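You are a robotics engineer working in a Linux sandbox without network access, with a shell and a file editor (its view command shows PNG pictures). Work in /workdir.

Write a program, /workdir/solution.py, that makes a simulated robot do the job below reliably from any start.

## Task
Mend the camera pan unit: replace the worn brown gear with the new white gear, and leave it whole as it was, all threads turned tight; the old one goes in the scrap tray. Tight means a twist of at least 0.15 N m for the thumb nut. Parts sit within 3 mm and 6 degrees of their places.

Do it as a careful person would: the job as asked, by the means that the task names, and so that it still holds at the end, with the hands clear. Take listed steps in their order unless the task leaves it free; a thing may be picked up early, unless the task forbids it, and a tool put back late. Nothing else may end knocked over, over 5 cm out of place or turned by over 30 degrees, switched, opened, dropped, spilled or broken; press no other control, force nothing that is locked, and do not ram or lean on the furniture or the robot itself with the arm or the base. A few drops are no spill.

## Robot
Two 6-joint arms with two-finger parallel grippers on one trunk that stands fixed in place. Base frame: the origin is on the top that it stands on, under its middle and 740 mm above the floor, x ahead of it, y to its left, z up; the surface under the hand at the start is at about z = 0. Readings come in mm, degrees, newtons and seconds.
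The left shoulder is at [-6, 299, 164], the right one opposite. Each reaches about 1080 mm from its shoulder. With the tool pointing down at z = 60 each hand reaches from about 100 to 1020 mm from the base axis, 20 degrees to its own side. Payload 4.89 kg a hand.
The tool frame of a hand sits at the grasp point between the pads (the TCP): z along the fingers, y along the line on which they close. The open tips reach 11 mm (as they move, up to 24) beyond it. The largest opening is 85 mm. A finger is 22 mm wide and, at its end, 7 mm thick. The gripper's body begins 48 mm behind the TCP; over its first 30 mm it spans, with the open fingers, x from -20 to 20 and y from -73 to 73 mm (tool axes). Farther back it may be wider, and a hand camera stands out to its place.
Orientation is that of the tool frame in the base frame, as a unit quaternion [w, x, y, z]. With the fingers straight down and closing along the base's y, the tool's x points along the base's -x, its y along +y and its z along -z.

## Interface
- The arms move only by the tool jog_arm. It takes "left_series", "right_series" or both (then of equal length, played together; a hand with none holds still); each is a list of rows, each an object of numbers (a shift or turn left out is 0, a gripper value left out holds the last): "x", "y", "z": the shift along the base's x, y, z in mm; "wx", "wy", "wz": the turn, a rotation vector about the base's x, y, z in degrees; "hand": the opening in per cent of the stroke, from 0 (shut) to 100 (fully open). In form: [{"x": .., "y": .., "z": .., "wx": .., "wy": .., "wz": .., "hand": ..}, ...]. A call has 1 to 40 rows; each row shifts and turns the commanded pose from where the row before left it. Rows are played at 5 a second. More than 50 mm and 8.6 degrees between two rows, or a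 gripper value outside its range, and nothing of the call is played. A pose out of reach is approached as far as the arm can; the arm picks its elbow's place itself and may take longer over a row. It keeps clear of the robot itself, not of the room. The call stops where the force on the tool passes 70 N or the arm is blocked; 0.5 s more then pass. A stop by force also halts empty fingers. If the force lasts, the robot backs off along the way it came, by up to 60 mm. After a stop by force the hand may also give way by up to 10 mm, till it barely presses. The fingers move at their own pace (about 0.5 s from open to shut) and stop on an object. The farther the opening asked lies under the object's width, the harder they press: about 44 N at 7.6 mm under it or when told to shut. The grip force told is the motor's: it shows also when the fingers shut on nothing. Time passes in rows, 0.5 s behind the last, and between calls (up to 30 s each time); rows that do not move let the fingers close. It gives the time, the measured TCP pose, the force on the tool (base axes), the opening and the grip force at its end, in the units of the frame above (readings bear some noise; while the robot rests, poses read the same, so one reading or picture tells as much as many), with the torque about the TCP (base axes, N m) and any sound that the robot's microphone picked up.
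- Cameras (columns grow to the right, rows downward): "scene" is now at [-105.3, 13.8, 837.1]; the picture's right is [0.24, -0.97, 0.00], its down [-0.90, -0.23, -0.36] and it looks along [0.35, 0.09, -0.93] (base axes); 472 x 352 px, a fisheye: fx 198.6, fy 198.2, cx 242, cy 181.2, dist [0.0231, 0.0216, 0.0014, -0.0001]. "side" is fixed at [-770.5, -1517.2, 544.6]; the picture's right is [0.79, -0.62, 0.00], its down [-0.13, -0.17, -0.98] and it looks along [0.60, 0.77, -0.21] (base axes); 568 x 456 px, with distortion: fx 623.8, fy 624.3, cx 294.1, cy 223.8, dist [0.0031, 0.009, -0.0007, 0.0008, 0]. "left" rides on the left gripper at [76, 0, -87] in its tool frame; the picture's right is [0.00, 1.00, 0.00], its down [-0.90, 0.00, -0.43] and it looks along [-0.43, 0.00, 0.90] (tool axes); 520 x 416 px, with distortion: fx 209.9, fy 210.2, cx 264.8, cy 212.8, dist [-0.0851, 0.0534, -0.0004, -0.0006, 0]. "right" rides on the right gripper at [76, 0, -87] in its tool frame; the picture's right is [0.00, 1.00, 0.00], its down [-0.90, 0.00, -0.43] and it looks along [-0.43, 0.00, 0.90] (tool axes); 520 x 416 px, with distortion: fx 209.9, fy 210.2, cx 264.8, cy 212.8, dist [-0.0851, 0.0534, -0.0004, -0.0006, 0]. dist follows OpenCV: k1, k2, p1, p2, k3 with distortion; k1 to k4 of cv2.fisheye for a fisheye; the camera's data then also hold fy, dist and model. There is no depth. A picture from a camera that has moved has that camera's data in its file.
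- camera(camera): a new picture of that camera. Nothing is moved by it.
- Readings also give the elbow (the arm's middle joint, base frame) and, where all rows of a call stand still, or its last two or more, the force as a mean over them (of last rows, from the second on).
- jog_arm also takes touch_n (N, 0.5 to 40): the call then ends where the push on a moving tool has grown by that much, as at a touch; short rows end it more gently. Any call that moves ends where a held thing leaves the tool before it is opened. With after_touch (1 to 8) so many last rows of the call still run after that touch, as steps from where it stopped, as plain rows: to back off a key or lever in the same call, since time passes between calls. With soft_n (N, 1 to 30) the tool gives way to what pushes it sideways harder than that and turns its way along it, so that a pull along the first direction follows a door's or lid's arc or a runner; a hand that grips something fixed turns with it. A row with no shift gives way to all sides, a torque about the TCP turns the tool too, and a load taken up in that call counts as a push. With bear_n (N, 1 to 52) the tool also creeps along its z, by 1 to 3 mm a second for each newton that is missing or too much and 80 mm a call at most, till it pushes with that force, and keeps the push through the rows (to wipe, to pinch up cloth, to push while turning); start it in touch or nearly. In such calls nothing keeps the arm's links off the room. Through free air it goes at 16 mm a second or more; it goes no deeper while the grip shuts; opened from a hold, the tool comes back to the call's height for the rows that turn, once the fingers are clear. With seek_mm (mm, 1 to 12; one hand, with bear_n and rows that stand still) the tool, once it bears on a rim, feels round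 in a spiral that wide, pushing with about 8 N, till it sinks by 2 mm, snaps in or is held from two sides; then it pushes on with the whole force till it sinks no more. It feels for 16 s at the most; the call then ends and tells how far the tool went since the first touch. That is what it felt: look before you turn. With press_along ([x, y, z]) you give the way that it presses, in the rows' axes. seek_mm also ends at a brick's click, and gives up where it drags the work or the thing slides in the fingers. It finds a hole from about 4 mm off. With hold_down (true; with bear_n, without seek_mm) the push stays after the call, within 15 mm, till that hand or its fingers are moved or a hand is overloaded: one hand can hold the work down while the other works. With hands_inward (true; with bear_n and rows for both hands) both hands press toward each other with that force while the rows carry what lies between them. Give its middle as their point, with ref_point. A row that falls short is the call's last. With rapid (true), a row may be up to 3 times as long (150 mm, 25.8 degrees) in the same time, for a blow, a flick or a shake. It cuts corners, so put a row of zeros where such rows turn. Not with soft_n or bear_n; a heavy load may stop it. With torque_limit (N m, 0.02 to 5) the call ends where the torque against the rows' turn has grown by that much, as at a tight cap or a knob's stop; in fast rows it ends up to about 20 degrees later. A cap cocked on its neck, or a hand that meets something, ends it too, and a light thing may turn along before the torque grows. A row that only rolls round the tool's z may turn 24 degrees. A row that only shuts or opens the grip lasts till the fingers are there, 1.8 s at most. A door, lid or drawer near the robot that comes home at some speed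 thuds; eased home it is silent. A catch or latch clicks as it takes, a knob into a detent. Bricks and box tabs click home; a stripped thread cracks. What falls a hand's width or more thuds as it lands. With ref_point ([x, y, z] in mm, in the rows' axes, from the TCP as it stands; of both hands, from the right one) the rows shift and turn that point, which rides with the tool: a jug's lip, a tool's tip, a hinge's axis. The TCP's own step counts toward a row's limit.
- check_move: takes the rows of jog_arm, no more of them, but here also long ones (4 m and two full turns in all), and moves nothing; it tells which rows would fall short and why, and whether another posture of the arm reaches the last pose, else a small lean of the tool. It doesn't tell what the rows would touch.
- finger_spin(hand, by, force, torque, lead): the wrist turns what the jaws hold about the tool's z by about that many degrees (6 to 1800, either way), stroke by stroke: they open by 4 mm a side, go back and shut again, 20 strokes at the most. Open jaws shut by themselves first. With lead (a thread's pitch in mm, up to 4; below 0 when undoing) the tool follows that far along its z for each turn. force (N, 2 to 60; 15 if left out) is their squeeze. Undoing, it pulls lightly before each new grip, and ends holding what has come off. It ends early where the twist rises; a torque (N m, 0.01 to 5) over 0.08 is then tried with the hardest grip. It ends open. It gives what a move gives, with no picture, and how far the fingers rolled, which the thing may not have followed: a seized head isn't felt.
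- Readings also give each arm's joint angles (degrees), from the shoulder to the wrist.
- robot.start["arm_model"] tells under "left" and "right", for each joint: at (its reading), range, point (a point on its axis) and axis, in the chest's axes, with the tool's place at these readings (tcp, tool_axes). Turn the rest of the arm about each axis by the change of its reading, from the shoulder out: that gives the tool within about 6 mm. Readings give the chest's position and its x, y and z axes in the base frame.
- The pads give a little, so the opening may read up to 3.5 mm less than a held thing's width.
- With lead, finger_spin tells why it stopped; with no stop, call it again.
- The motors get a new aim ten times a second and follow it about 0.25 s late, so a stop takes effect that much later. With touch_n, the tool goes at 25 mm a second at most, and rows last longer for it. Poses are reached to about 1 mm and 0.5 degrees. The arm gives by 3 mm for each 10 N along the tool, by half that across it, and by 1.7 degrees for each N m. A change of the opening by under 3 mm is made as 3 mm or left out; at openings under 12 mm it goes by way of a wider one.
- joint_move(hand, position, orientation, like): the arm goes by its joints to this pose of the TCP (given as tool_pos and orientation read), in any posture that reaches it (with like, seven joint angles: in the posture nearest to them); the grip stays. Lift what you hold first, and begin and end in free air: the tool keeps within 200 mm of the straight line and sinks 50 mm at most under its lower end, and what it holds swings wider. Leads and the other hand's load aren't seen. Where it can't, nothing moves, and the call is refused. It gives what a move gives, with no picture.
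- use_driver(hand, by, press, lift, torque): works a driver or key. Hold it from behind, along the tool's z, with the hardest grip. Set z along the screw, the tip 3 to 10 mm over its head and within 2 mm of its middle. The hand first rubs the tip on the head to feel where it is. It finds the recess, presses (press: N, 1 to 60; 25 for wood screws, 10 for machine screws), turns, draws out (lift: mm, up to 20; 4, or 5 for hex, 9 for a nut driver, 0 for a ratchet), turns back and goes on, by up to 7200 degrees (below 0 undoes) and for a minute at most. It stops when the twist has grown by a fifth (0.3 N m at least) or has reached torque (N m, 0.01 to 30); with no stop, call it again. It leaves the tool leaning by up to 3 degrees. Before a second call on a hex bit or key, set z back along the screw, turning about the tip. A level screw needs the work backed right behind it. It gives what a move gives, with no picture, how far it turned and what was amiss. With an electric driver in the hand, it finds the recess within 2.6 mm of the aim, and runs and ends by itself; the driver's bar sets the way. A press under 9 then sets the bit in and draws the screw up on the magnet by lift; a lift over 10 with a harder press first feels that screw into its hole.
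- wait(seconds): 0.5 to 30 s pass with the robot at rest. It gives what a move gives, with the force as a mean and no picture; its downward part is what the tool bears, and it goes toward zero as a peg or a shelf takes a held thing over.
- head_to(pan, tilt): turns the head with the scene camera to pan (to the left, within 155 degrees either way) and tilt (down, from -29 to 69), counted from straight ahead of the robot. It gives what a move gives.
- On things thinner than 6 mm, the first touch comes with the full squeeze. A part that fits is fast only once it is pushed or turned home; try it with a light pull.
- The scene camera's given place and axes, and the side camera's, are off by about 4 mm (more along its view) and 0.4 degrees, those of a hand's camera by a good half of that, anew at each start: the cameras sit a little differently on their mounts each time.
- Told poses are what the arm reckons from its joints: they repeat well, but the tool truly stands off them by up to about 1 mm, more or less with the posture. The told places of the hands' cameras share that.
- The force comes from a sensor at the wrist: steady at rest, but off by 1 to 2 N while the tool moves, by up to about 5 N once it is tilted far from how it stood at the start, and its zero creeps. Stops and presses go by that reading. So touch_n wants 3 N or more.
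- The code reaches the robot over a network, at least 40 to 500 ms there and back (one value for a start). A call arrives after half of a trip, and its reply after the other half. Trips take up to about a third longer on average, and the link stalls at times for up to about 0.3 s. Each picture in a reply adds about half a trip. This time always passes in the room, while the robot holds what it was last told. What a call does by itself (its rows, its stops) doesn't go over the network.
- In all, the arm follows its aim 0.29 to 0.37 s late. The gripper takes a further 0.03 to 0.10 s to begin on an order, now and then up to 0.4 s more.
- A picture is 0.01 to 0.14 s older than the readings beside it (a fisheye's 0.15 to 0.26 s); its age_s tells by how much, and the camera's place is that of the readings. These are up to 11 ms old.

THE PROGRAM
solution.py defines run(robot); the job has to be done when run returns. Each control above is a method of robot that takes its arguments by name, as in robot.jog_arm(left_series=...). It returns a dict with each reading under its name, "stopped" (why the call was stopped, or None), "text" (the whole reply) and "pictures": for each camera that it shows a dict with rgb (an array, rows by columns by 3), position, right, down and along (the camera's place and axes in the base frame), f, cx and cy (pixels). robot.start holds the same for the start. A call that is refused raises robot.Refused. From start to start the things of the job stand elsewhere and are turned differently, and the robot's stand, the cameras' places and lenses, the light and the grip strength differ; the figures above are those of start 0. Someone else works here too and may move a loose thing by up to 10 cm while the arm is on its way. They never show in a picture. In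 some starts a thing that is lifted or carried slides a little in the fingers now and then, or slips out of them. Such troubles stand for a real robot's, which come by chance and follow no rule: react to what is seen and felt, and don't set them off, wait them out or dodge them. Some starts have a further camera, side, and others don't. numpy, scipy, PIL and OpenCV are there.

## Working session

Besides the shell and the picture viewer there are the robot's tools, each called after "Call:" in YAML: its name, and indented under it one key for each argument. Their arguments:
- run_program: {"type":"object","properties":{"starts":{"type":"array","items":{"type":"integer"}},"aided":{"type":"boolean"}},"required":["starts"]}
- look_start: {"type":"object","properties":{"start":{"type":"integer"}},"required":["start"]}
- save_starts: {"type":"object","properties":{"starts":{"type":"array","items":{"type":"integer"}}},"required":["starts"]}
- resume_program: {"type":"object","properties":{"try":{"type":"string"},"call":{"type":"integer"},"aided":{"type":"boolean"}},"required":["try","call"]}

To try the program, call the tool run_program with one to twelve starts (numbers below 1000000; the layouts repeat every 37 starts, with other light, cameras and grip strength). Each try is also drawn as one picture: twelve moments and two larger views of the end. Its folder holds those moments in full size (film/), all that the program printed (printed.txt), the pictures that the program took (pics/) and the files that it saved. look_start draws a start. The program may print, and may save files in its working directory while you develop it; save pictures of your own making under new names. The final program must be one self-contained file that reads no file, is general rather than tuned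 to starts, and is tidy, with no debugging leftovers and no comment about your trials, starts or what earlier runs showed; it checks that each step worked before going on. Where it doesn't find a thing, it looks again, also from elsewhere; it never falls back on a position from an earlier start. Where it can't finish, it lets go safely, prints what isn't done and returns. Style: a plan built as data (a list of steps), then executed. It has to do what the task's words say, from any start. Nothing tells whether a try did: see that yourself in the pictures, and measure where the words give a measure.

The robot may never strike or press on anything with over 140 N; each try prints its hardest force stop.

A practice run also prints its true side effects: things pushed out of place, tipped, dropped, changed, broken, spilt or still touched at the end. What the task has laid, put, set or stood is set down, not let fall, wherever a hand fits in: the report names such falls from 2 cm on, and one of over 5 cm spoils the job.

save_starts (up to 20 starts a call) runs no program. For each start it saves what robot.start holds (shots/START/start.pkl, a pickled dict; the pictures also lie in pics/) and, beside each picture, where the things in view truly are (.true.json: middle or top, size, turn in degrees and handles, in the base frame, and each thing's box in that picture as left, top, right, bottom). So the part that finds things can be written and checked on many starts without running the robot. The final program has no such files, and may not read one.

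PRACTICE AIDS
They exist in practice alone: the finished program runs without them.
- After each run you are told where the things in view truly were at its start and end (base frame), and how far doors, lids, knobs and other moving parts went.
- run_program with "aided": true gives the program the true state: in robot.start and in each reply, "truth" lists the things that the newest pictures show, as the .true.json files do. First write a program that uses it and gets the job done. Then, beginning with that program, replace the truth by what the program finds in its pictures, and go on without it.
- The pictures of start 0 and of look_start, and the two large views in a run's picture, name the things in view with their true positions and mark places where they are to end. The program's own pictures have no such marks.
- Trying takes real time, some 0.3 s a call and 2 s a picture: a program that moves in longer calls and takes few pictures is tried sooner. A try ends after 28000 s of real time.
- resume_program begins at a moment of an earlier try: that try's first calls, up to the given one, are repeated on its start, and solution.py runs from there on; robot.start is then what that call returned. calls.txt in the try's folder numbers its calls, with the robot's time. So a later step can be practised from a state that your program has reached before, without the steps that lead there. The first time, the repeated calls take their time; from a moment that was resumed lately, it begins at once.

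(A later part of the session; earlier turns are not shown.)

```bash
cd /workdir && ls && wc -l src/*.py && cat mk.sh && cat src/a_head.py src/b_arm.py
```

```text
data.py
dr.sh
ed1.py
err.py
geo0.py
held.py
layouts.txt
lg.sh
lib0.py
mc.pkl
mc.py
mk.sh
mock.py
mont.py
mounts.pkl
old
ov.py
pics
runs
shots
sl.py
solution.py
src
start0
sub.py
summ.py
t1.py
t10.py
t11.py
t12.py
t13.py
t14.py
t2.py
t20.py
t21.py
t22.py
t23.py
t3.py
t30.py
t31.py
t4.py
t40.py
t41.py
t42.py
t43.py
t44.py
t45.py
t46.py
t5.py
t50.py
t51.py
t52.py
t53.py
t54.py
t6.py
t7.py
t8.py
t9.py
tab.py
tab2.py
v
vw.py
whole.py
   57 src/a_head.py
  138 src/b_arm.py
  202 src/c_view.py
  403 src/d_find.py
   55 src/dev.py
  353 src/e_hand.py
  362 src/f_job.py
   26 src/x_base.py
   43 src/x_drop.py
   43 src/x_drop2.py
   38 src/x_end.py
   53 src/x_lift.py
   79 src/x_plate.py
    9 src/x_probe.py
   19 src/x_reach.py
   26 src/x_spin.py
   55 src/x_survey.py
   47 src/x_tumble.py
   81 src/z_dev.py
 2089 total
#!/bin/bash
cd /workdir
P="src/a_head.py src/b_arm.py src/c_view.py src/d_find.py src/e_hand.py src/f_job.py"
if [ "$1" = final ]; then cat $P > solution.py; else cat $P src/dev.py src/z_dev.py $1 > solution.py; fi
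cat $P > whole.py
python3 -c "import ast;ast.parse(open('solution.py').read())" && wc -l solution.py
"""Mend the camera pan unit: swap the worn brown gear for the new white one.

Lengths are in mm and angles in degrees, in the robot's base frame. The unit's own frame has
u along its row of axles (from the motor towards the output shaft) and v to the left of that.
"""
import collections
import contextlib
import functools
import itertools
from dataclasses import dataclass, replace

import cv2
import numpy as np
from scipy import ndimage
from scipy.optimize import differential_evolution, least_squares
from scipy.spatial.transform import Rotation


class Trouble(Exception):
    """A step did not work out."""


class OutOfReach(Trouble):
    """This arm has no free pose for what was asked of it."""


def wrap(angle):
    return (angle + 180.0) % 360.0 - 180.0


def along(angle):
    return np.stack([np.cos(np.radians(angle)), np.sin(np.radians(angle))], -1)


def turned(points, angle):
    """Plane points turned about the origin."""
    points = np.asarray(points, float)
    return points[..., :1] * along(angle) + points[..., 1:2] * along(angle + 90.0)


def stance(yaw, lean, spin=0.0):
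    """The axes of a thing that is turned to `yaw`, leans that way, and is then spun about its own z."""
    return Rotation.from_euler("zyz", [spin, lean, yaw], degrees=True).as_matrix()


def unit(vectors):
    return vectors / np.maximum(np.linalg.norm(vectors, axis=-1, keepdims=True), 1e-9)


def at_height(xy, z):
    xy = np.asarray(xy, float)[..., :2]
    return np.concatenate([xy, np.broadcast_to(z, xy.shape[:-1])[..., None]], -1)


def places(spots, yaws):
    """Every spot (x, y, z) with every yaw, as rows."""
    return np.array([[*spot, yaw] for spot in spots for yaw in yaws], float)


# ------------------------------------------------------------------------------------------ arms

def tool_axes(yaw, lean):
    """Fingers down, closing across `yaw`. The wrist leans towards `yaw`; the camera is on the other side."""
    return stance(yaw, lean) @ np.diag([-1.0, 1.0, -1.0])


class Arm:
    """One arm. Its fingers point down unless a lean is given, so that a pose is a point and a yaw."""

    WRIST_OFFSET = 134.0
    TWIST_LIMIT = 168.0
    STROKE = 85.0

    def __init__(self, robot, side):
        self.robot, self.side = robot, side
        self.sign = 1.0 if side == "left" else -1.0
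        self.base = np.array(robot.start["arm_model"][side]["point"][0][:2])
        self.elbow_room = np.inf
        self.aim, self.aim_axes = np.zeros(3), np.eye(3)
        self.read(robot.start, trust=1.0)

    def read(self, reply, trust):
        w, x, y, z = reply[self.side + "_orientation"]
        self.pos = np.array(reply[self.side + "_tool_pos"], float)
        self.axes = Rotation.from_quat([x, y, z, w]).as_matrix()
        self.force = np.array(reply[self.side + "_wrist_force"], float)
        self.width = reply[self.side + "_grip_width"]
        self.stopped, self.text = reply["stopped"], reply["text"]
        self.rebase(trust)

    def rebase(self, trust):
        """Draw the reckoned commanded pose, from which all rows count, towards the measured one."""
        drift = Rotation.from_matrix(self.axes @ self.aim_axes.T).as_rotvec()
        self.aim = self.aim + trust * (self.pos - self.aim)
        self.aim_axes = Rotation.from_rotvec(trust * drift).as_matrix() @ self.aim_axes

    @property
    def yaw(self):
        return np.degrees(np.arctan2(-self.axes[1, 0], -self.axes[0, 0]))

    @property
    def lean(self):
        return np.degrees(np.arcsin(self.aim_axes[2, 0]))

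    def radius(self, point):
        return np.linalg.norm(np.asarray(point)[..., :2] - self.base, axis=-1)

    def spans(self, point, margin=0.0):
        """Whether the arm can work there. The nearer to its base, the farther the elbow stands out behind."""
        radius = self.radius(point)
        elbow = self.base[1] - 1.11 * (505.0 - radius) * along(self.heading(point))[..., 1]
        return ((radius > 245.0 + margin) & (radius < 885.0 - margin) & (np.asarray(point)[..., 0] > -40.0)
                & (self.sign * elbow < self.elbow_room - margin))

    def heading(self, point):
        """The way the arm points when the tool is at `point`."""
        dx, dy = np.moveaxis(np.asarray(point)[..., :2] - self.base, -1, 0)
        aside = np.arcsin(self.WRIST_OFFSET / np.maximum(np.hypot(dx, dy), self.WRIST_OFFSET))
        return np.degrees(np.arctan2(dy, dx) + self.sign * aside)

    def twist(self, point, yaw):
        return wrap(yaw - self.heading(point))

    def rows_to(self, point, yaw, lean, step):
        """Rows along a straight line, with the wrist turning the way round that it is free to."""
        twists = self.twist(self.aim, self.yaw), self.twist(point, yaw)
        for count in itertools.count(1):
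            path = np.linspace(self.aim, point, count + 1)
            yaws = np.unwrap(self.heading(path), period=360) + np.linspace(*twists, count + 1)
            leans = np.linspace(self.lean, lean, count + 1)
            if np.linalg.norm(path[1] - path[0]) <= step and np.hypot(np.diff(yaws), np.diff(leans)).max() <= 7.5:
                break
        axes = [self.aim_axes, *map(tool_axes, yaws[1:], leans[1:])]
        return [np.r_[path[i + 1] - path[i], Rotation.from_matrix(axes[i + 1] @ axes[i].T).as_rotvec(degrees=True)]
                for i in range(count)]

    def series(self, rows, opening=None):
        extra = {} if opening is None else {"hand": 100.0 * opening / self.STROKE}
        return {self.side + "_series": [dict(zip(("x", "y", "z", "wx", "wy", "wz"), map(float, row)), **extra)
                                        for row in rows]}

    def play(self, rows, opening=None, **options):
        """Play rows of six numbers; tells whether they ran to their end."""
        for first in range(0, len(rows), 40):
            batch = rows[first:first + 40]
            reply = self.robot.jog_arm(**self.series(batch, opening), **options)
            for row in batch:
                self.aim = self.aim + row[:3]
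                self.aim_axes = Rotation.from_rotvec(row[3:], degrees=True).as_matrix() @ self.aim_axes
            upset = reply["stopped"] or "bear_n" in options or "out of reach" in reply["text"]
            self.read(reply, trust=1.0 if upset else 0.2)
            if self.stopped:
                return False
        return True

    def move(self, point, yaw, opening=None, lean=0.0, step=45.0, within=2.0, **options):
        """Go to a pose and correct what is left of the way; tells whether the tool got there."""
        for _ in range(4):
            if not self.play(self.rows_to(np.asarray(point, float), yaw, lean, step), opening, **options):
                return False
            left = max(np.linalg.norm(self.pos - point), 1.5 * abs(wrap(self.yaw - yaw)))
            if left < within:
                break
            self.rebase(0.6)
        return left < 3.0

    def lift_to(self, z, **options):
        """Go straight up or down; tells whether nothing stopped it."""
        step = options.pop("step", 45.0)
        count = max(int(np.ceil(abs(z - self.aim[2]) / step)), 1)
        return self.play([np.array([0, 0, (z - self.aim[2]) / count, 0, 0, 0])] * count, **options)

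    def set_opening(self, opening):
        self.play([np.zeros(6)], opening)

    def press(self, force, rows=2, **options):
        self.play([np.zeros(6)] * rows, bear_n=force, **options)

    def spin(self, **options):
        self.read(self.robot.finger_spin(hand=self.side, **options), trust=1.0)

    def reaches(self, point, yaw, lean, height):
        """Whether the tool can come down to a pose from a height, by the robot's own reckoning."""
        above = at_height(point, max(point[2], height))
        turn = (wrap(self.heading(point) - self.heading(self.aim))
                + self.twist(point, yaw) - self.twist(self.aim, self.yaw))
        rows = [np.r_[above - self.aim, 0, 0, turn], np.r_[0, 0, 0, lean * along(yaw + 90), 0],
                np.r_[point - above, 0, 0, 0]]
        return "fall short" not in self.robot.check_move(**self.series(rows))["text"]

    def rest(self, twist=0.0):
        """Fold up over the arm's own base, out of the way of the other arm and of the head camera."""
        heading = -60.0 * self.sign
        point = at_height(self.base + turned([240.0, -self.sign * self.WRIST_OFFSET], heading), 680.0)
        return self.move(point, heading + twist)
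```

```bash
cd /workdir && cat src/c_view.py src/d_find.py
```

```text
# -------------------------------------------------------------------------------------- pictures

@dataclass(frozen=True)
class Pose:
    """Where the middle of a thing's foot is, how it is turned, and how far it is tilted towards `yaw`."""
    x: float
    y: float
    yaw: float = 0.0
    z: float = 0.0
    tilt: float = 0.0
    spin: float = 0.0

    @property
    def xy(self):
        return np.array([self.x, self.y])

    def place(self, points):
        return np.asarray(points, float) @ stance(self.yaw, self.tilt, self.spin).T + [self.x, self.y, self.z]

    def local(self, points):
        return turned(np.asarray(points, float)[..., :2] - self.xy, -self.yaw)


# Colours as log(red / green) and log(blue / green), counted from the colour of the mat.
PALETTE = [("mat", 0.0, 0.0), ("mat", -0.3, -0.3), ("grey", 0.72, 0.25), ("blue", -0.4, 1.05), ("red", 2.1, -0.25),
           ("brown", 1.0, -0.25), ("brown", 1.3, -0.8), ("brown", 1.7, -1.15), ("brown", 1.1, -2.0)]


class View:
    """A picture with its camera: `axes` has the picture's right, down and line of sight as rows."""

    def __init__(self, picture):
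        self.lens = picture
        brightness = max(picture["rgb"].mean(), 1.0)
        self.usable = brightness > 12.0
        self.rgb = picture["rgb"].astype(np.float32) * np.float32(max(45.0 / brightness, 1.0))
        self.position = np.array(picture["position"], float)
        self.axes = np.array([picture["right"], picture["down"], picture["along"]], float)
        self.zoom = np.ones(3)
        self.hidden = False

    def colours(self):
        """An image for each named colour: one where the picture has it."""
        red, green, blue = np.moveaxis(np.log(cv2.GaussianBlur(self.rgb, (0, 0), 0.8) + 10), -1, 0)
        tone = np.stack([red - green, blue - green, green], -1)
        greenish = (tone[..., 0] < -0.25) & (np.abs(tone[..., 1] + 0.45) < 0.42) & (green > 3.4)
        if greenish.sum() < 500:
            raise Trouble("the mat is not in the picture")
        mat = np.median(tone[greenish], axis=0)
        hue, light = (tone[..., :2] - mat[:2]) * 0.72 / (0.05 - mat[0]), green - mat[2]
        nearest = np.argmin([np.linalg.norm(hue - shade, axis=-1) for _, *shade in PALETTE], axis=0)
        names = np.array([name for name, *_ in PALETTE])
        masks = {name: (names == name)[nearest] for name in names}
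        masks["light"] = masks["grey"] & (light > -0.3)
        masks["dark"] = (masks["grey"] | masks["brown"]) & (light < -0.3)
        return {name: np.where(self.hidden, np.nan, mask).astype(np.float32) for name, mask in masks.items()}

    def rays(self, points):
        return (points - self.position) @ self.axes.T * self.zoom

    def on_plane(self, rays, z):
        way = rays / self.zoom @ self.axes
        return self.position + way * ((z - self.position[2]) / way[..., 2])[..., None]

    def pixels(self, points):
        lens, k = self.lens, self.lens["dist"]
        ray = self.rays(points)
        x, y = np.moveaxis(ray[..., :2] / np.maximum(ray[..., 2:], 1e-3), -1, 0)
        r2 = np.minimum(x * x + y * y, 1e4)
        if lens["model"] == "fisheye":
            angle = np.arctan(np.sqrt(r2))
            gain = angle * np.polyval([*k[::-1], 1.0], angle ** 2) / np.maximum(np.sqrt(r2), 1e-9)
            x, y = x * gain, y * gain
        else:
            gain = 1 + r2 * (k[0] + r2 * (k[1] + r2 * k[4]))
            x, y = (x * gain + 2 * k[2] * x * y + k[3] * (r2 + 2 * x * x),
                    y * gain + 2 * k[3] * x * y + k[2] * (r2 + 2 * y * y))
        return np.stack([lens["f"] * x + lens["cx"], lens["fy"] * y + lens["cy"]], -1)

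    def sample(self, points, image=None):
        """What the picture (or an image laid over it) shows at these points; NaN outside it."""
        image = self.rgb if image is None else image
        pixels = np.clip(self.pixels(points), -9, 9999).astype(np.float32).reshape(len(points), -1, 2)
        values = cv2.remap(image, pixels, None, cv2.INTER_LINEAR, borderValue=(np.nan,) * 4)
        return values.reshape(points.shape[:-1] + image.shape[2:])


class HandView(View):
    """A hand camera's picture, placed from the tool's pose and the camera's mount, with the fingers left out.

    A mount is seven numbers: how the camera is shifted and turned from where it is meant to sit
    on the tool, and by how many per cent its focal length differs.
    """

    SEAT = np.array([76.0, 0.0, -87.0])
    SEAT_AXES = Rotation.from_euler("y", -25.5, degrees=True).apply([[0, 1, 0], [-1, 0, 0], [0, 0, 1]])
    MOUNT_SPREAD = np.array([1.8, 1.8, 2.4, 0.25, 0.25, 0.25, 0.5])

    def __init__(self, picture, tool_pos, mount):
        super().__init__(picture)
        self.tool_pos, self.told_axes = tool_pos, self.axes
        self.remount(mount)
        rows, columns = np.indices(self.rgb.shape[:2])
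        self.hidden = rows - picture["cy"] > 10 + 0.9 * np.maximum(np.abs(columns - picture["cx"]) - 115, 0)

    def remount(self, mount):
        self.position = self.tool_pos + self.told_axes.T @ self.SEAT_AXES @ (self.SEAT + mount[:3])
        self.axes = Rotation.from_rotvec(mount[3:6], degrees=True).as_matrix() @ self.told_axes
        self.zoom = np.array([1 + mount[6] / 100, 1 + mount[6] / 100, 1.0])


# An outline is an array of short edge pieces in a thing's own frame: x, y, z, outward nx, ny.

def rectangle(length, width, z, corner=3.0, centre=(0.0, 0.0), pitch=4.0):
    pieces = []
    for side, (half, depth) in enumerate([(width / 2, length / 2), (length / 2, width / 2)] * 2):
        span = half - corner - pitch / 2
        for t in np.linspace(-span, span, max(2, round(2 * span / pitch) + 1)):
            pieces.append([*(turned([depth, t], 90 * side) + centre), z, *along(90 * side)])
    return np.array(pieces)


def circle(diameter, z, centre=(0.0, 0.0), count=24):
    outward = along(np.arange(count) * 360.0 / count)
    return np.c_[outward * diameter / 2 + centre, np.full(count, z), outward]


def find_edges(view, thing, pose, reach, step=0.2):
    """Where a thing's hue gives way to that of the ground: the pieces that have such an edge, and its rays.

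    Only hue counts, so that neither the sheen on a dark thing nor the shadow beside a bright one is
    an edge. Where the camera sees a wall, its foot is taken.
    """
    outline = thing.outline.copy()
    outline[((pose.local(view.position) - outline[:, :2]) * outline[:, 3:]).sum(1) > 0, 2] = 0.0
    points, outward = pose.place(outline[:, :3]), at_height(turned(outline[:, 3:], pose.yaw), 0.0)
    pixel = (view.position[2] - points[:, 2].mean()) / view.lens["f"]
    margin = int(3.5 * pixel / step)
    offsets = step * np.arange(-int(reach / step) - margin, int(reach / step) + margin + 1)
    if not thing.dark:
        offsets = -offsets
    sideways = np.cross([0.0, 0.0, 1.0], outward)
    grid = (points[:, None, None] + offsets[:, None, None] * outward[:, None, None]
            + np.linspace(-2.5, 2.5, 7)[:, None] * sideways[:, None, None])
    profile = np.nan_to_num(view.sample(grid).mean(2))
    dim, bright = (unit(np.median(unit(half), axis=(0, 1))) for half in np.array_split(profile, 2, axis=1))
    level = profile @ unit(bright - dim * (dim @ bright))
    slope = ndimage.gaussian_filter1d(level, 1.4 * pixel / step, axis=1, order=1)
    rows, peak = np.arange(len(level)), margin + slope[:, margin:-margin].argmax(1)
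    before, top, after = (slope[rows, peak + i] for i in (-1, 0, 1))
    low, high = level[rows, peak - margin], level[rows, peak + margin]
    found = profile.any(2).all(1) & (top > np.maximum(before, after)) & (high > 2 + 1.5 * np.maximum(low, 0))
    fraction = 0.5 * (before - after) / np.minimum(before - 2 * top + after, -1e-9)
    shift = offsets[peak] + (offsets[1] - offsets[0]) * fraction
    return outline[found], view.rays(points + shift[:, None] * outward)[found]


def misfit(view, pieces, rays, pose):
    """How far outside its piece of the outline each found edge lies."""
    seen = pose.local(view.on_plane(rays, pieces[:, 2] + pose.z))
    return ((seen - pieces[:, :2]) * pieces[:, 3:]).sum(1)


def fit_outline(view, thing, pose, reach=4.0):
    """Refine a pose on a picture's edges; also gives the share of the outline that was confirmed."""
    guess = np.array([pose.x, pose.y, pose.yaw, 0.0])
    for reach in (reach, 2.5, 2.0):
        pieces, rays = find_edges(view, thing, Pose(*guess[:3], pose.z), reach)
        start = guess.copy()

        def errors(p):
            held = (p - [*start[:3], 0.0]) * [0.02, 0.02, 0.02 if thing.period else 100.0, 0.5]
            return np.r_[misfit(view, pieces, rays, Pose(*p[:3], pose.z)) - p[3], held]

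        solution = least_squares(errors, guess, loss="cauchy", f_scale=reach / 6)
        guess = solution.x
    return Pose(*guess[:3], pose.z), (np.abs(solution.fun[:-4]) < 0.7).sum() / len(thing.outline)


def fit_mount(views, thing, pose):
    """The camera mount that makes pictures from several sides agree on a thing's outline, and its pose."""
    poses = [fit_outline(view, thing, pose, 6.0)[0] for view in views]
    guess = np.r_[np.zeros(7), pose.x, pose.y, pose.yaw, 0.0]
    for reach in (2.5, 2.0):
        edges = [find_edges(view, thing, seen, reach) for view, seen in zip(views, poses)]

        def errors(p):
            for view in views:
                view.remount(p[:7])
            misfits = [misfit(view, *found, Pose(*p[7:10])) - p[10] for view, found in zip(views, edges)]
            return np.concatenate([0.5 * p[:7] / HandView.MOUNT_SPREAD, [0.3 * p[10]], *misfits])

        for loss in ("soft_l1", "cauchy"):
            guess = least_squares(errors, guess, loss=loss, f_scale=0.3).x
        typical_error = np.median(np.abs(errors(guess)))
        poses = [Pose(*guess[7:10])] * len(views)
    if typical_error > 0.5:
        raise Trouble("the pictures of the unit do not agree with each other")
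    return guess[:7], poses[0]


# ------------------------------------------------------------------------- the things of the job

@dataclass(frozen=True)
class Box:
    """A rectangle in a thing's own frame, or the band of width `band` around it."""
    length: float
    width: float
    u: float = 0.0
    v: float = 0.0
    band: float = 0.0

    @property
    def reach(self):
        return np.hypot(abs(self.u) + self.length / 2, abs(self.v) + self.width / 2) + self.band

    @property
    def discs(self):
        """A row of (u, v, radius) that covers it."""
        ends = (self.length - self.width / 2) / 2
        return [(self.u + u, self.v, 0.6 * self.width) for u in np.linspace(-ends, ends, 2 + int(ends / 13))]

    def distance(self, points):
        beyond = np.abs(points - [self.u, self.v]) - [self.length / 2, self.width / 2]
        return np.linalg.norm(np.maximum(beyond, 0), axis=-1)

    def covers(self, points):
        distance = self.distance(points)
        return (distance > 0) & (distance <= self.band) if self.band else distance == 0


@dataclass(frozen=True)
class Disc:
    """A disc in a thing's own frame, or the band of width `band` around it."""
    diameter: float
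    u: float = 0.0
    v: float = 0.0
    band: float = 0.0

    @property
    def width(self):
        return self.diameter

    @property
    def reach(self):
        return np.hypot(self.u, self.v) + self.diameter / 2 + self.band

    @property
    def discs(self):
        return [(self.u, self.v, self.diameter / 2)]

    def distance(self, points):
        return np.maximum(np.linalg.norm(points - [self.u, self.v], axis=-1) - self.diameter / 2, 0)

    covers = Box.covers


@dataclass(frozen=True, eq=False)
class Thing:
    """The room that a thing takes up and how it looks, in its own frame."""
    name: str
    blocks: list            # (area, top)
    pattern: list           # (colours, height, area, weight): how it is told from other things
    period: float           # the turn after which it looks the same again; 0 if it is round
    outline: object         # its sharp edges, by which it is measured

    @property
    def height(self):
        return max(top for _, top in self.blocks)

    @property
    def footprint(self):
        return self.blocks[0][0]

    @property
    def colours(self):
        return self.pattern[0][0]

    @property
    def hue(self):
        return self.colours.split()[0].replace("light", "grey")

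    @property
    def dark(self):
        return self is UNIT


@dataclass(frozen=True, eq=False)
class Part(Thing):
    """A part of the unit, which sits on a pin: an axle, a stud or the output shaft."""
    u: float                # where its pin stands along the unit
    pin: float              # height of the pin's tip
    rest: float             # height of its foot when it lies loosely on the pin
    seat: float             # height of its foot when it is home
    grip: float             # height of the TCP above its foot
    width: float            # what the fingers read when they hold it
    opening: float          # the opening with which they come and go
    turns: tuple            # yaws of the hand against the unit at which there is room for the fingers
    body: list              # its convex pieces, the main one first
    lies: list              # the ways in which it can come to rest: (least tilt, greatest tilt, spin)
    trim: str = ""          # colours of its further pieces, if they differ from those of the main one
    fit: str = "loose"      # or "thread" or "snap"

    @property
    def middle(self):
        return np.array([self.footprint.u, self.footprint.v, self.body[0][:, 2].mean()])


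def prism(bottom, top, width, length=0.0, corner=3.0):
    """Points on the lower and on the upper rim of a cylinder, or of a block with rounded corners."""
    outward = along(np.arange(7.5, 360, 15))
    rim = corner * outward + np.sign(outward) * [length / 2 - corner, width / 2 - corner] if length else outward * width / 2
    return np.vstack([at_height(rim, bottom), at_height(rim, top)])


GROUND = "mat blue red"     # the colours of the mat and of the trays


def tray(name, colour):
    rims = [Box(140, 4, v=v) for v in (-58, 58)] + [Box(4, 120, u=u) for u in (-68, 68)]
    pattern = [(colour, 12, Box(140, 120), 1.0), (colour, 12, Box(146, 126, band=16), -0.7),
               ("mat", 0, Box(156, 136, band=20), 0.3)]
    return Thing(name, [(rim, 18) for rim in rims], pattern, 180, None)


def round_part(name, colours, *cylinders, **placing):
    diameter, _, face = cylinders[0]
    around = Disc(diameter + 5, band=6)
    pattern = [(colours, face, Disc(diameter - 3), 1.0), (colours, face, around, -1.0), (GROUND, face, around, 0.5)]
    blocks = [(Disc(size), top) for size, _, top in cylinders]
    return Part(name, blocks, pattern, 0, circle(diameter + 1, face), lies=[(0, 0, 0), (180, 180, 0), (40, 150, 0)],
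                body=[prism(bottom, top, size) for size, bottom, top in cylinders], **placing)


def gear(name, colours, diameter, u, seat, height=22, grip=31.5, width=12):
< truncated lines 339-364 >
...           ("dark", 44, Box(186, 10, v=33), 0.5), ("dark", 44, Box(186, 10, v=-33), 0.5)],
             360, housing_outline())
WHOLE_UNIT = UNIT.pattern + [("light", 84, Box(180, 36), 1.0), ("light", 144, Box(40, 30, u=33), 0.3)]
SPARES_TRAY, SCRAP_TRAY = tray("spares tray", "blue"), tray("scrap tray", "red")
LEAFLET = Thing("leaflet", [(Box(440, 220 - LEAFLET_LEAN * z, v=98 + LEAFLET_LEAN * z / 2), z + 15)
                            for z in range(0, 256, 15)],
                [("mat", 0, Box(420, 90, v=50), -1.0), ("mat", 0, Box(420, 30, v=-20), 1.0),
                 ("light", 0, Box(420, 24, v=16), 0.5), ("light", 180, Box(420, 24, v=180 * LEAFLET_LEAN), 0.5),
                 ("mat", 0, Box(24, 60, u=228, v=30), 0.3), ("mat", 0, Box(24, 60, u=-228, v=30), 0.3)],
                360, None)
ROBOT = Thing("robot", [(Box(150, 60, u=-5), 100), (Disc(116), 55), (Disc(44, u=-20), 900),
                        (Disc(160, u=60, v=420), 190), (Disc(160, u=60, v=-420), 190)], [], 360, None)
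WALL = Thing("wall", [(Box(1000, 4000, u=500), 2000)], [], 360, None)

WORN_GEAR = gear("worn brown gear", "brown", 40, u=-27, seat=46)
NEW_GEAR = gear("new white gear", "light", 40, u=-27, seat=46)
BLUE_GEAR = gear("blue gear", "blue", 44, u=2, seat=54)
BRASS_GEAR = gear("brass output gear", "brown", 48, u=33, seat=62, height=50, grip=45, width=14)
SPACER = round_part("spacer", "brown red", (13, 0, 9), u=-27, pin=83, rest=68, seat=68, grip=25.5, width=13,
                    opening=28, turns=ACROSS)
NUTS = MOTOR_NUT, OUTPUT_NUT = nut("thumb nut at the motor end", -78), nut("thumb nut at the output end", 78)
NUT_BORE = [("dark", 18, Disc(5), 1.0), ("dark", 18, Disc(9, band=5), -1.0)]
PLATE = Part("bearing plate", [(Box(184, 40), 6)],
             [("light", 6, Box(180, 36), 1.0), ("light", 6, Box(188, 44, band=8), -0.7),
              (GROUND, 6, Box(188, 44, band=8), 0.5),
              ("light", 6, Disc(9, u=33), -0.2), ("light", 6, Disc(9, u=-33, v=8), 0.2)],
             360, rectangle(184, 40, 6, corner=2, pitch=3),
             u=0, pin=112, rest=78, seat=78, grip=10, width=40, opening=55, turns=(0, 180),
             body=[prism(0, 6, 40, 184)], lies=[(0, 0, 0), (4, 30, 0)])
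LENS = prism(-29, -15, 22)[:, [0, 2, 1]] + [0, 0, 26]
STUDY_CAMERA = Part("study camera", [(Box(44, 44, v=-7), 43)],
                    [("light", 43, Box(42, 30), 1.0), ("light", 43, Box(48, 36, band=6), -0.7),
                     ("dark", 32, Box(16, 8, v=-23), 0.4)],
                    360, rectangle(43, 31, 42, corner=5, pitch=3),
                    u=33, pin=112, rest=111, seat=101, grip=38, width=44, opening=64, turns=(90, -90),
                    body=[prism(9, 43, 30, 44), prism(0, 9, 19), LENS], trim="dark", fit="snap",
                    lies=[(0, 0, 0), (180, 180, 0), *[(35, 100, spin) for spin in range(0, 360, 90)]])


# -------------------------------------------------------------------------------- finding things

class Chart:
    """A square grid on the bench, on which pictures are laid out as seen from above."""

    def __init__(self, centre, half, pitch):
        self.pitch = pitch
        steps = pitch * np.arange(-np.ceil(half / pitch), np.ceil(half / pitch) + 1)
        self.points = np.stack(np.meshgrid(steps + centre[0], steps + centre[1], indexing="ij"), -1)

    def layer(self, views, colours, z):
        """How much of these colours the views show at height z; for the mat, whether any view does."""
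        seen = np.array([v.sample(at_height(self.points, z), sum(v.colours[c] for c in colours.split()))
                         for v in views])
        if colours == "mat":
            return np.nan_to_num(seen).max(0)
        return np.nansum(seen, 0) / np.maximum(np.isfinite(seen).sum(0), 1)

    def value(self, layer, points):
        cells = (np.asarray(points)[..., :2] - self.points[0, 0]) / self.pitch
        return ndimage.map_coordinates(layer, np.moveaxis(cells, -1, 0), order=1)

    def within(self, radius, pose, tried):
        """The points within a radius of a pose, less those close to poses that have been tried."""
        distances = np.array([np.linalg.norm(self.points - place.xy, axis=-1) for place in (pose, *tried)])
        return (distances[0] < radius) & (distances[1:] > 20).all(0)

    def match(self, views, pattern, yaws, floor=0.0, allowed=1.0):
        """The pose at which a pattern fits best, and its score, which is one for a perfect fit."""
        layers = [self.layer(views, colours, floor + z).astype(np.float32) for colours, z, _, _ in pattern]
        stencil = Chart((0, 0), max(area.reach for _, _, area, _ in pattern), self.pitch).points
        best = None, -np.inf
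        for yaw in yaws:
            score = 0.0
            for layer, (_, _, area, weight) in zip(layers, pattern):
                kernel = area.covers(turned(stencil, -yaw)).astype(np.float32)
                score += weight * cv2.filter2D(layer, -1, kernel / kernel.sum(), borderType=cv2.BORDER_CONSTANT)
            score = cv2.GaussianBlur(score, (0, 0), 0.7) * allowed / sum(max(weight, 0) for *_, weight in pattern)
            if score.max() > best[1]:
                best = Pose(*self.points[np.unravel_index(score.argmax(), score.shape)], yaw, floor), score.max()
        return best


def colour_share(view, colours, area, z, pose):
    """How much of an area, at height z of a thing at this pose, shows these colours."""
    points = Chart((0, 0), area.reach, 1.0).points
    points = pose.place(at_height(points[area.covers(points)], z))
    return np.nan_to_num(view.sample(points, sum(view.colours[c] for c in colours.split()))).mean()


def fit_body(views, part, near, allowed):
    """The pose, upright or tumbled, in which a part explains the patches of its colours; None if in none.

    Its lower walls take on the colour of the ground, so that it seems to float a little, and so does
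    the top face of a nut where it mirrors the ground.
    """
    size, level = part.footprint.width, near.z + part.height / 2
    chart = Chart(near.xy, 30 + size / 2 + part.footprint.reach, size / 36)
    marks = [1] + [2 if part.trim else 1] * (len(part.body) - 1)
    patches = [sum(np.uint8(mark) * (chart.layer([view], colours, level) * allowed(chart.points) > 0.5)
                   for mark, colours in enumerate((part.colours, part.trim), 1) if colours) for view in views]

    def posed(tilt, spin, yaw, x, y, bottom):
        points = Pose(0, 0, yaw, 0, tilt, spin).place(part.body).reshape(-1, 3)
        return Pose(*([x, y] - points.mean(0)[:2]), yaw, bottom - points[:, 2].min(), tilt, spin)

    def shadows(p):
        """The part as each view would show it, with its colour bled outwards by the last parameter."""
        pieces, axis = posed(*p[:-1]).place(part.body), stance(p[2], p[0])[:, 2]
        middles = pieces.mean(1)
        pieces += p[-1] * unit(pieces - middles[:, None])
        for view in views:
            cells = (view.on_plane(view.rays(pieces), level)[..., :2] - chart.points[0, 0]) / chart.pitch
            corners = np.int32(16 * cells[..., ::-1])
            shadow = np.zeros(chart.points.shape[:2], np.uint8)
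            for i in np.argsort(-np.linalg.norm(middles - view.position, axis=1)):
                cv2.fillConvexPoly(shadow, cv2.convexHull(corners[i]), marks[i], shift=4)
            sight = unit(middles[0] - view.position)
            if part in NUTS and sight @ axis < 0 and sight[2] - 2 * (sight @ axis) * axis[2] < -0.1:
                cv2.fillConvexPoly(shadow, cv2.convexHull(np.split(corners[0], 2)[1]), 0, shift=4)
            yield shadow

    def misses(p):
        """Less for a better fit. The two level poses get a bonus, as they have fewer ways to adapt."""
        count = sum(np.count_nonzero(shadow) - 2 * np.count_nonzero(shadow & patch)
                    for shadow, patch in zip(shadows(p), patches))
        return count * {0: 1.055, 180: 1.08}.get(p[0], 1.0)

    sectors = [(yaw, yaw + 70) for yaw in range(0, 360, 60)]
    ways = [((least, most), (spin, spin), yaws) for least, most, spin in part.lies
            for yaws in (sectors if part.period or least < most else [(0, 0)])]
    propped = near.z > 30 or part is PLATE
    box = [*(near.xy[:, None] + [-0.4 * size, 0.4 * size]), (near.z + 2, near.z + (45 if propped else 7)), (-1, 2)]
    fits = [differential_evolution(misses, [*way, *box], popsize=8, maxiter=40, polish=False, seed=0) for way in ways]
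    best = min(fits, key=lambda fit: fit.fun).x
    drawn, patches = np.array(list(shadows(best))), np.array(patches)
    around = ndimage.binary_dilation(drawn, iterations=10, axes=(1, 2)) & (drawn == 0)
    if (drawn == patches)[drawn > 0].mean() < 0.6 or (patches[around] == 1).mean() > 0.3:
        return None
    tilt, spin, yaw, x, y, bottom, _ = best
    if part is SPACER and tilt > 90:
        tilt, yaw = 180 - tilt, yaw + 180
    return posed(tilt, spin, yaw, x, y, max(bottom - 3, near.z) if propped else near.z)


class Bench:
    """What is known of where things are."""

    def __init__(self):
        self.poses = {ROBOT: Pose(0.0, 0.0)}
        self.seated = {STUDY_CAMERA, MOTOR_NUT, OUTPUT_NUT, PLATE, SPACER, BRASS_GEAR, BLUE_GEAR, WORN_GEAR}
        self.strays, self.fallen_on_pin = set(), set()
        self.chart = Chart((120, 0), 640, 5)
        self.bare, self.ground, self.middle = None, None, 0.0

    def survey(self, views):
        """Find the large things and the mat: its middle, how bare each spot is, and where a stray part can lie."""
        strip = Chart((250, 0), 800, 5)
        share = strip.layer(views, "mat", 0.0)[np.abs(strip.points[:, 0, 0] - 250) < 60].mean(0)
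        beyond = np.abs(strip.points[0, :, 1]) - MAT_LENGTH / 2
        self.middle = strip.points[0, np.convolve(share, -np.sign(beyond) * (np.abs(beyond) < 50), "same").argmax(), 1]
        mat = ndimage.median_filter(self.chart.layer(views, "mat", 0.0), 3) > 0.5
        self.bare = ndimage.distance_transform_edt(mat) * self.chart.pitch
        amid_mat = np.minimum(ndimage.uniform_filter(mat.astype(float), 45) / 0.5, 1.0)
        for thing, pattern, step, allowed in [(UNIT, WHOLE_UNIT, 6, amid_mat), (LEAFLET, LEAFLET.pattern, 4, 1.0),
                                              (SPARES_TRAY, SPARES_TRAY.pattern, 10, 1.0),
                                              (SCRAP_TRAY, SCRAP_TRAY.pattern, 10, 1.0)]:
            self.poses[thing], score = self.chart.match(views, pattern, np.arange(0, thing.period, step), 0.0, allowed)
            if score < 0.5:
                raise Trouble(f"the {thing.name} is not to be seen")
        self.poses[NEW_GEAR] = replace(self.poses[SPARES_TRAY], z=TRAY_FLOOR)
        side = np.sign(self.poses[LEAFLET].x)
        edge = np.percentile((side * self.chart.points[..., 0] * mat).max(0), 75)
        self.poses[WALL] = Pose(side * edge, 0.0, 90 - 90 * side)
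        near = [area.distance(self.poses[thing].local(self.chart.points)) < 60
                for thing in (UNIT, SPARES_TRAY, SCRAP_TRAY) for area, _ in thing.blocks]
        self.ground = 1.0 * ((mat | np.any(near, 0)) & (self.chart.points[..., 0] > 40))

    def seat(self, part):
        housing = self.poses[UNIT]
        return Pose(*(housing.xy + part.u * along(housing.yaw)), housing.yaw, part.seat)

    def place_of(self, thing):
        return self.seat(thing) if thing in self.seated else self.poses[thing]

    def lose(self, part, pose):
        """Note where a part left the fingers; near its pin it may well have landed on that."""
        self.poses[part] = pose
        self.seated.discard(part)
        self.strays.add(part)
        if np.linalg.norm(pose.xy - self.seat(part).xy) < 80:
            self.fallen_on_pin.add(part)

    def room(self, discs, ignore=()):
        """The gap that upright discs (x, y, radius, bottom) leave to everything: the least in each row."""
        gap = np.full(discs.shape[:-2], np.inf)
        for thing in (self.poses.keys() | self.seated) - set(ignore):
            pose = self.place_of(thing)
            points = pose.local(discs)
            for area, top in thing.blocks:
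                gaps = np.maximum(area.distance(points) - discs[..., 2], discs[..., 3] - pose.z - top)
                gap = np.minimum(gap, gaps.min(-1))
        return gap

    def gap(self, points, radius=0.0, bottom=0.0, ignore=()):
        """The gap that one upright disc leaves at each of these points."""
        points = points[..., None, :2]
        return self.room(np.concatenate([points, np.full_like(points, [radius, bottom])], -1), ignore)

    def vacant(self, points, thing, z=0.0):
        """Where a part could lie at about this height without being taken for something else."""
        free = np.ones(points.shape[:-1], bool)
        for other in (self.poses.keys() | self.seated) - {thing, SPARES_TRAY, SCRAP_TRAY}:
            pose = self.place_of(other)
            if isinstance(thing, Part) and (other.hue == thing.hue if isinstance(other, Part) else z < 30):
                for area, top in other.blocks:
                    free &= (area.distance(pose.local(points)) > 0) | (pose.z + top < z)
        return free

    def recognise(self, view, thing, pose, radius, tried=()):
        """Where a picture shows a thing standing, within a radius of a pose; None if nowhere."""
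        reach = max(area.reach for _, _, area, _ in thing.pattern)
        turns = [0] if radius < 30 else np.arange(-90, 91, 4) if thing is UNIT else np.arange(0, thing.period, 5)
        chart = Chart(pose.xy, radius + reach, 1.0 if reach < 40 else 2.5)
        allowed = chart.within(radius, pose, tried) & self.vacant(chart.points, thing)
        seen, score = chart.match([view], thing.pattern, pose.yaw + np.array(turns), pose.z, allowed)
        return seen if score > (0.6 if radius >= 30 else 0.8 if isinstance(thing, Part) else 0.7) else None

    def glimpse(self, view, part, pose, radius, tried=()):
        """Where a picture shows a patch that may be a part, however it lies: on the ground or on the housing."""
        size, level = part.footprint.width, max(part.middle[2], 8.0)
        chart = Chart(pose.xy, radius + size / 2 + part.footprint.reach, size / 12)
        core, around, yaws = Disc(0.8 * size), Disc(1.5 * size + 4, band=6), [0.0]
        if part is PLATE:
            core, around, yaws = Box(180, 36), Box(204, 52, band=10), range(0, 180, 5)
        pattern = [(part.colours, level, core, 1.0), (part.colours, level, around, -1.0)]
        floors = {0.0: self.chart.value(self.ground, chart.points) > 0}
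        if part not in NUTS:
            floors[HOUSING_TOP] = UNIT.footprint.distance(self.poses[UNIT].local(chart.points)) < 5
        seen, score = max((chart.match([view], pattern, yaws, z, floor & chart.within(radius, pose, tried)
                                       & self.vacant(chart.points, part, z)) for z, floor in floors.items()),
                          key=lambda match: match[1])
        return seen if score > 0.4 else None
```

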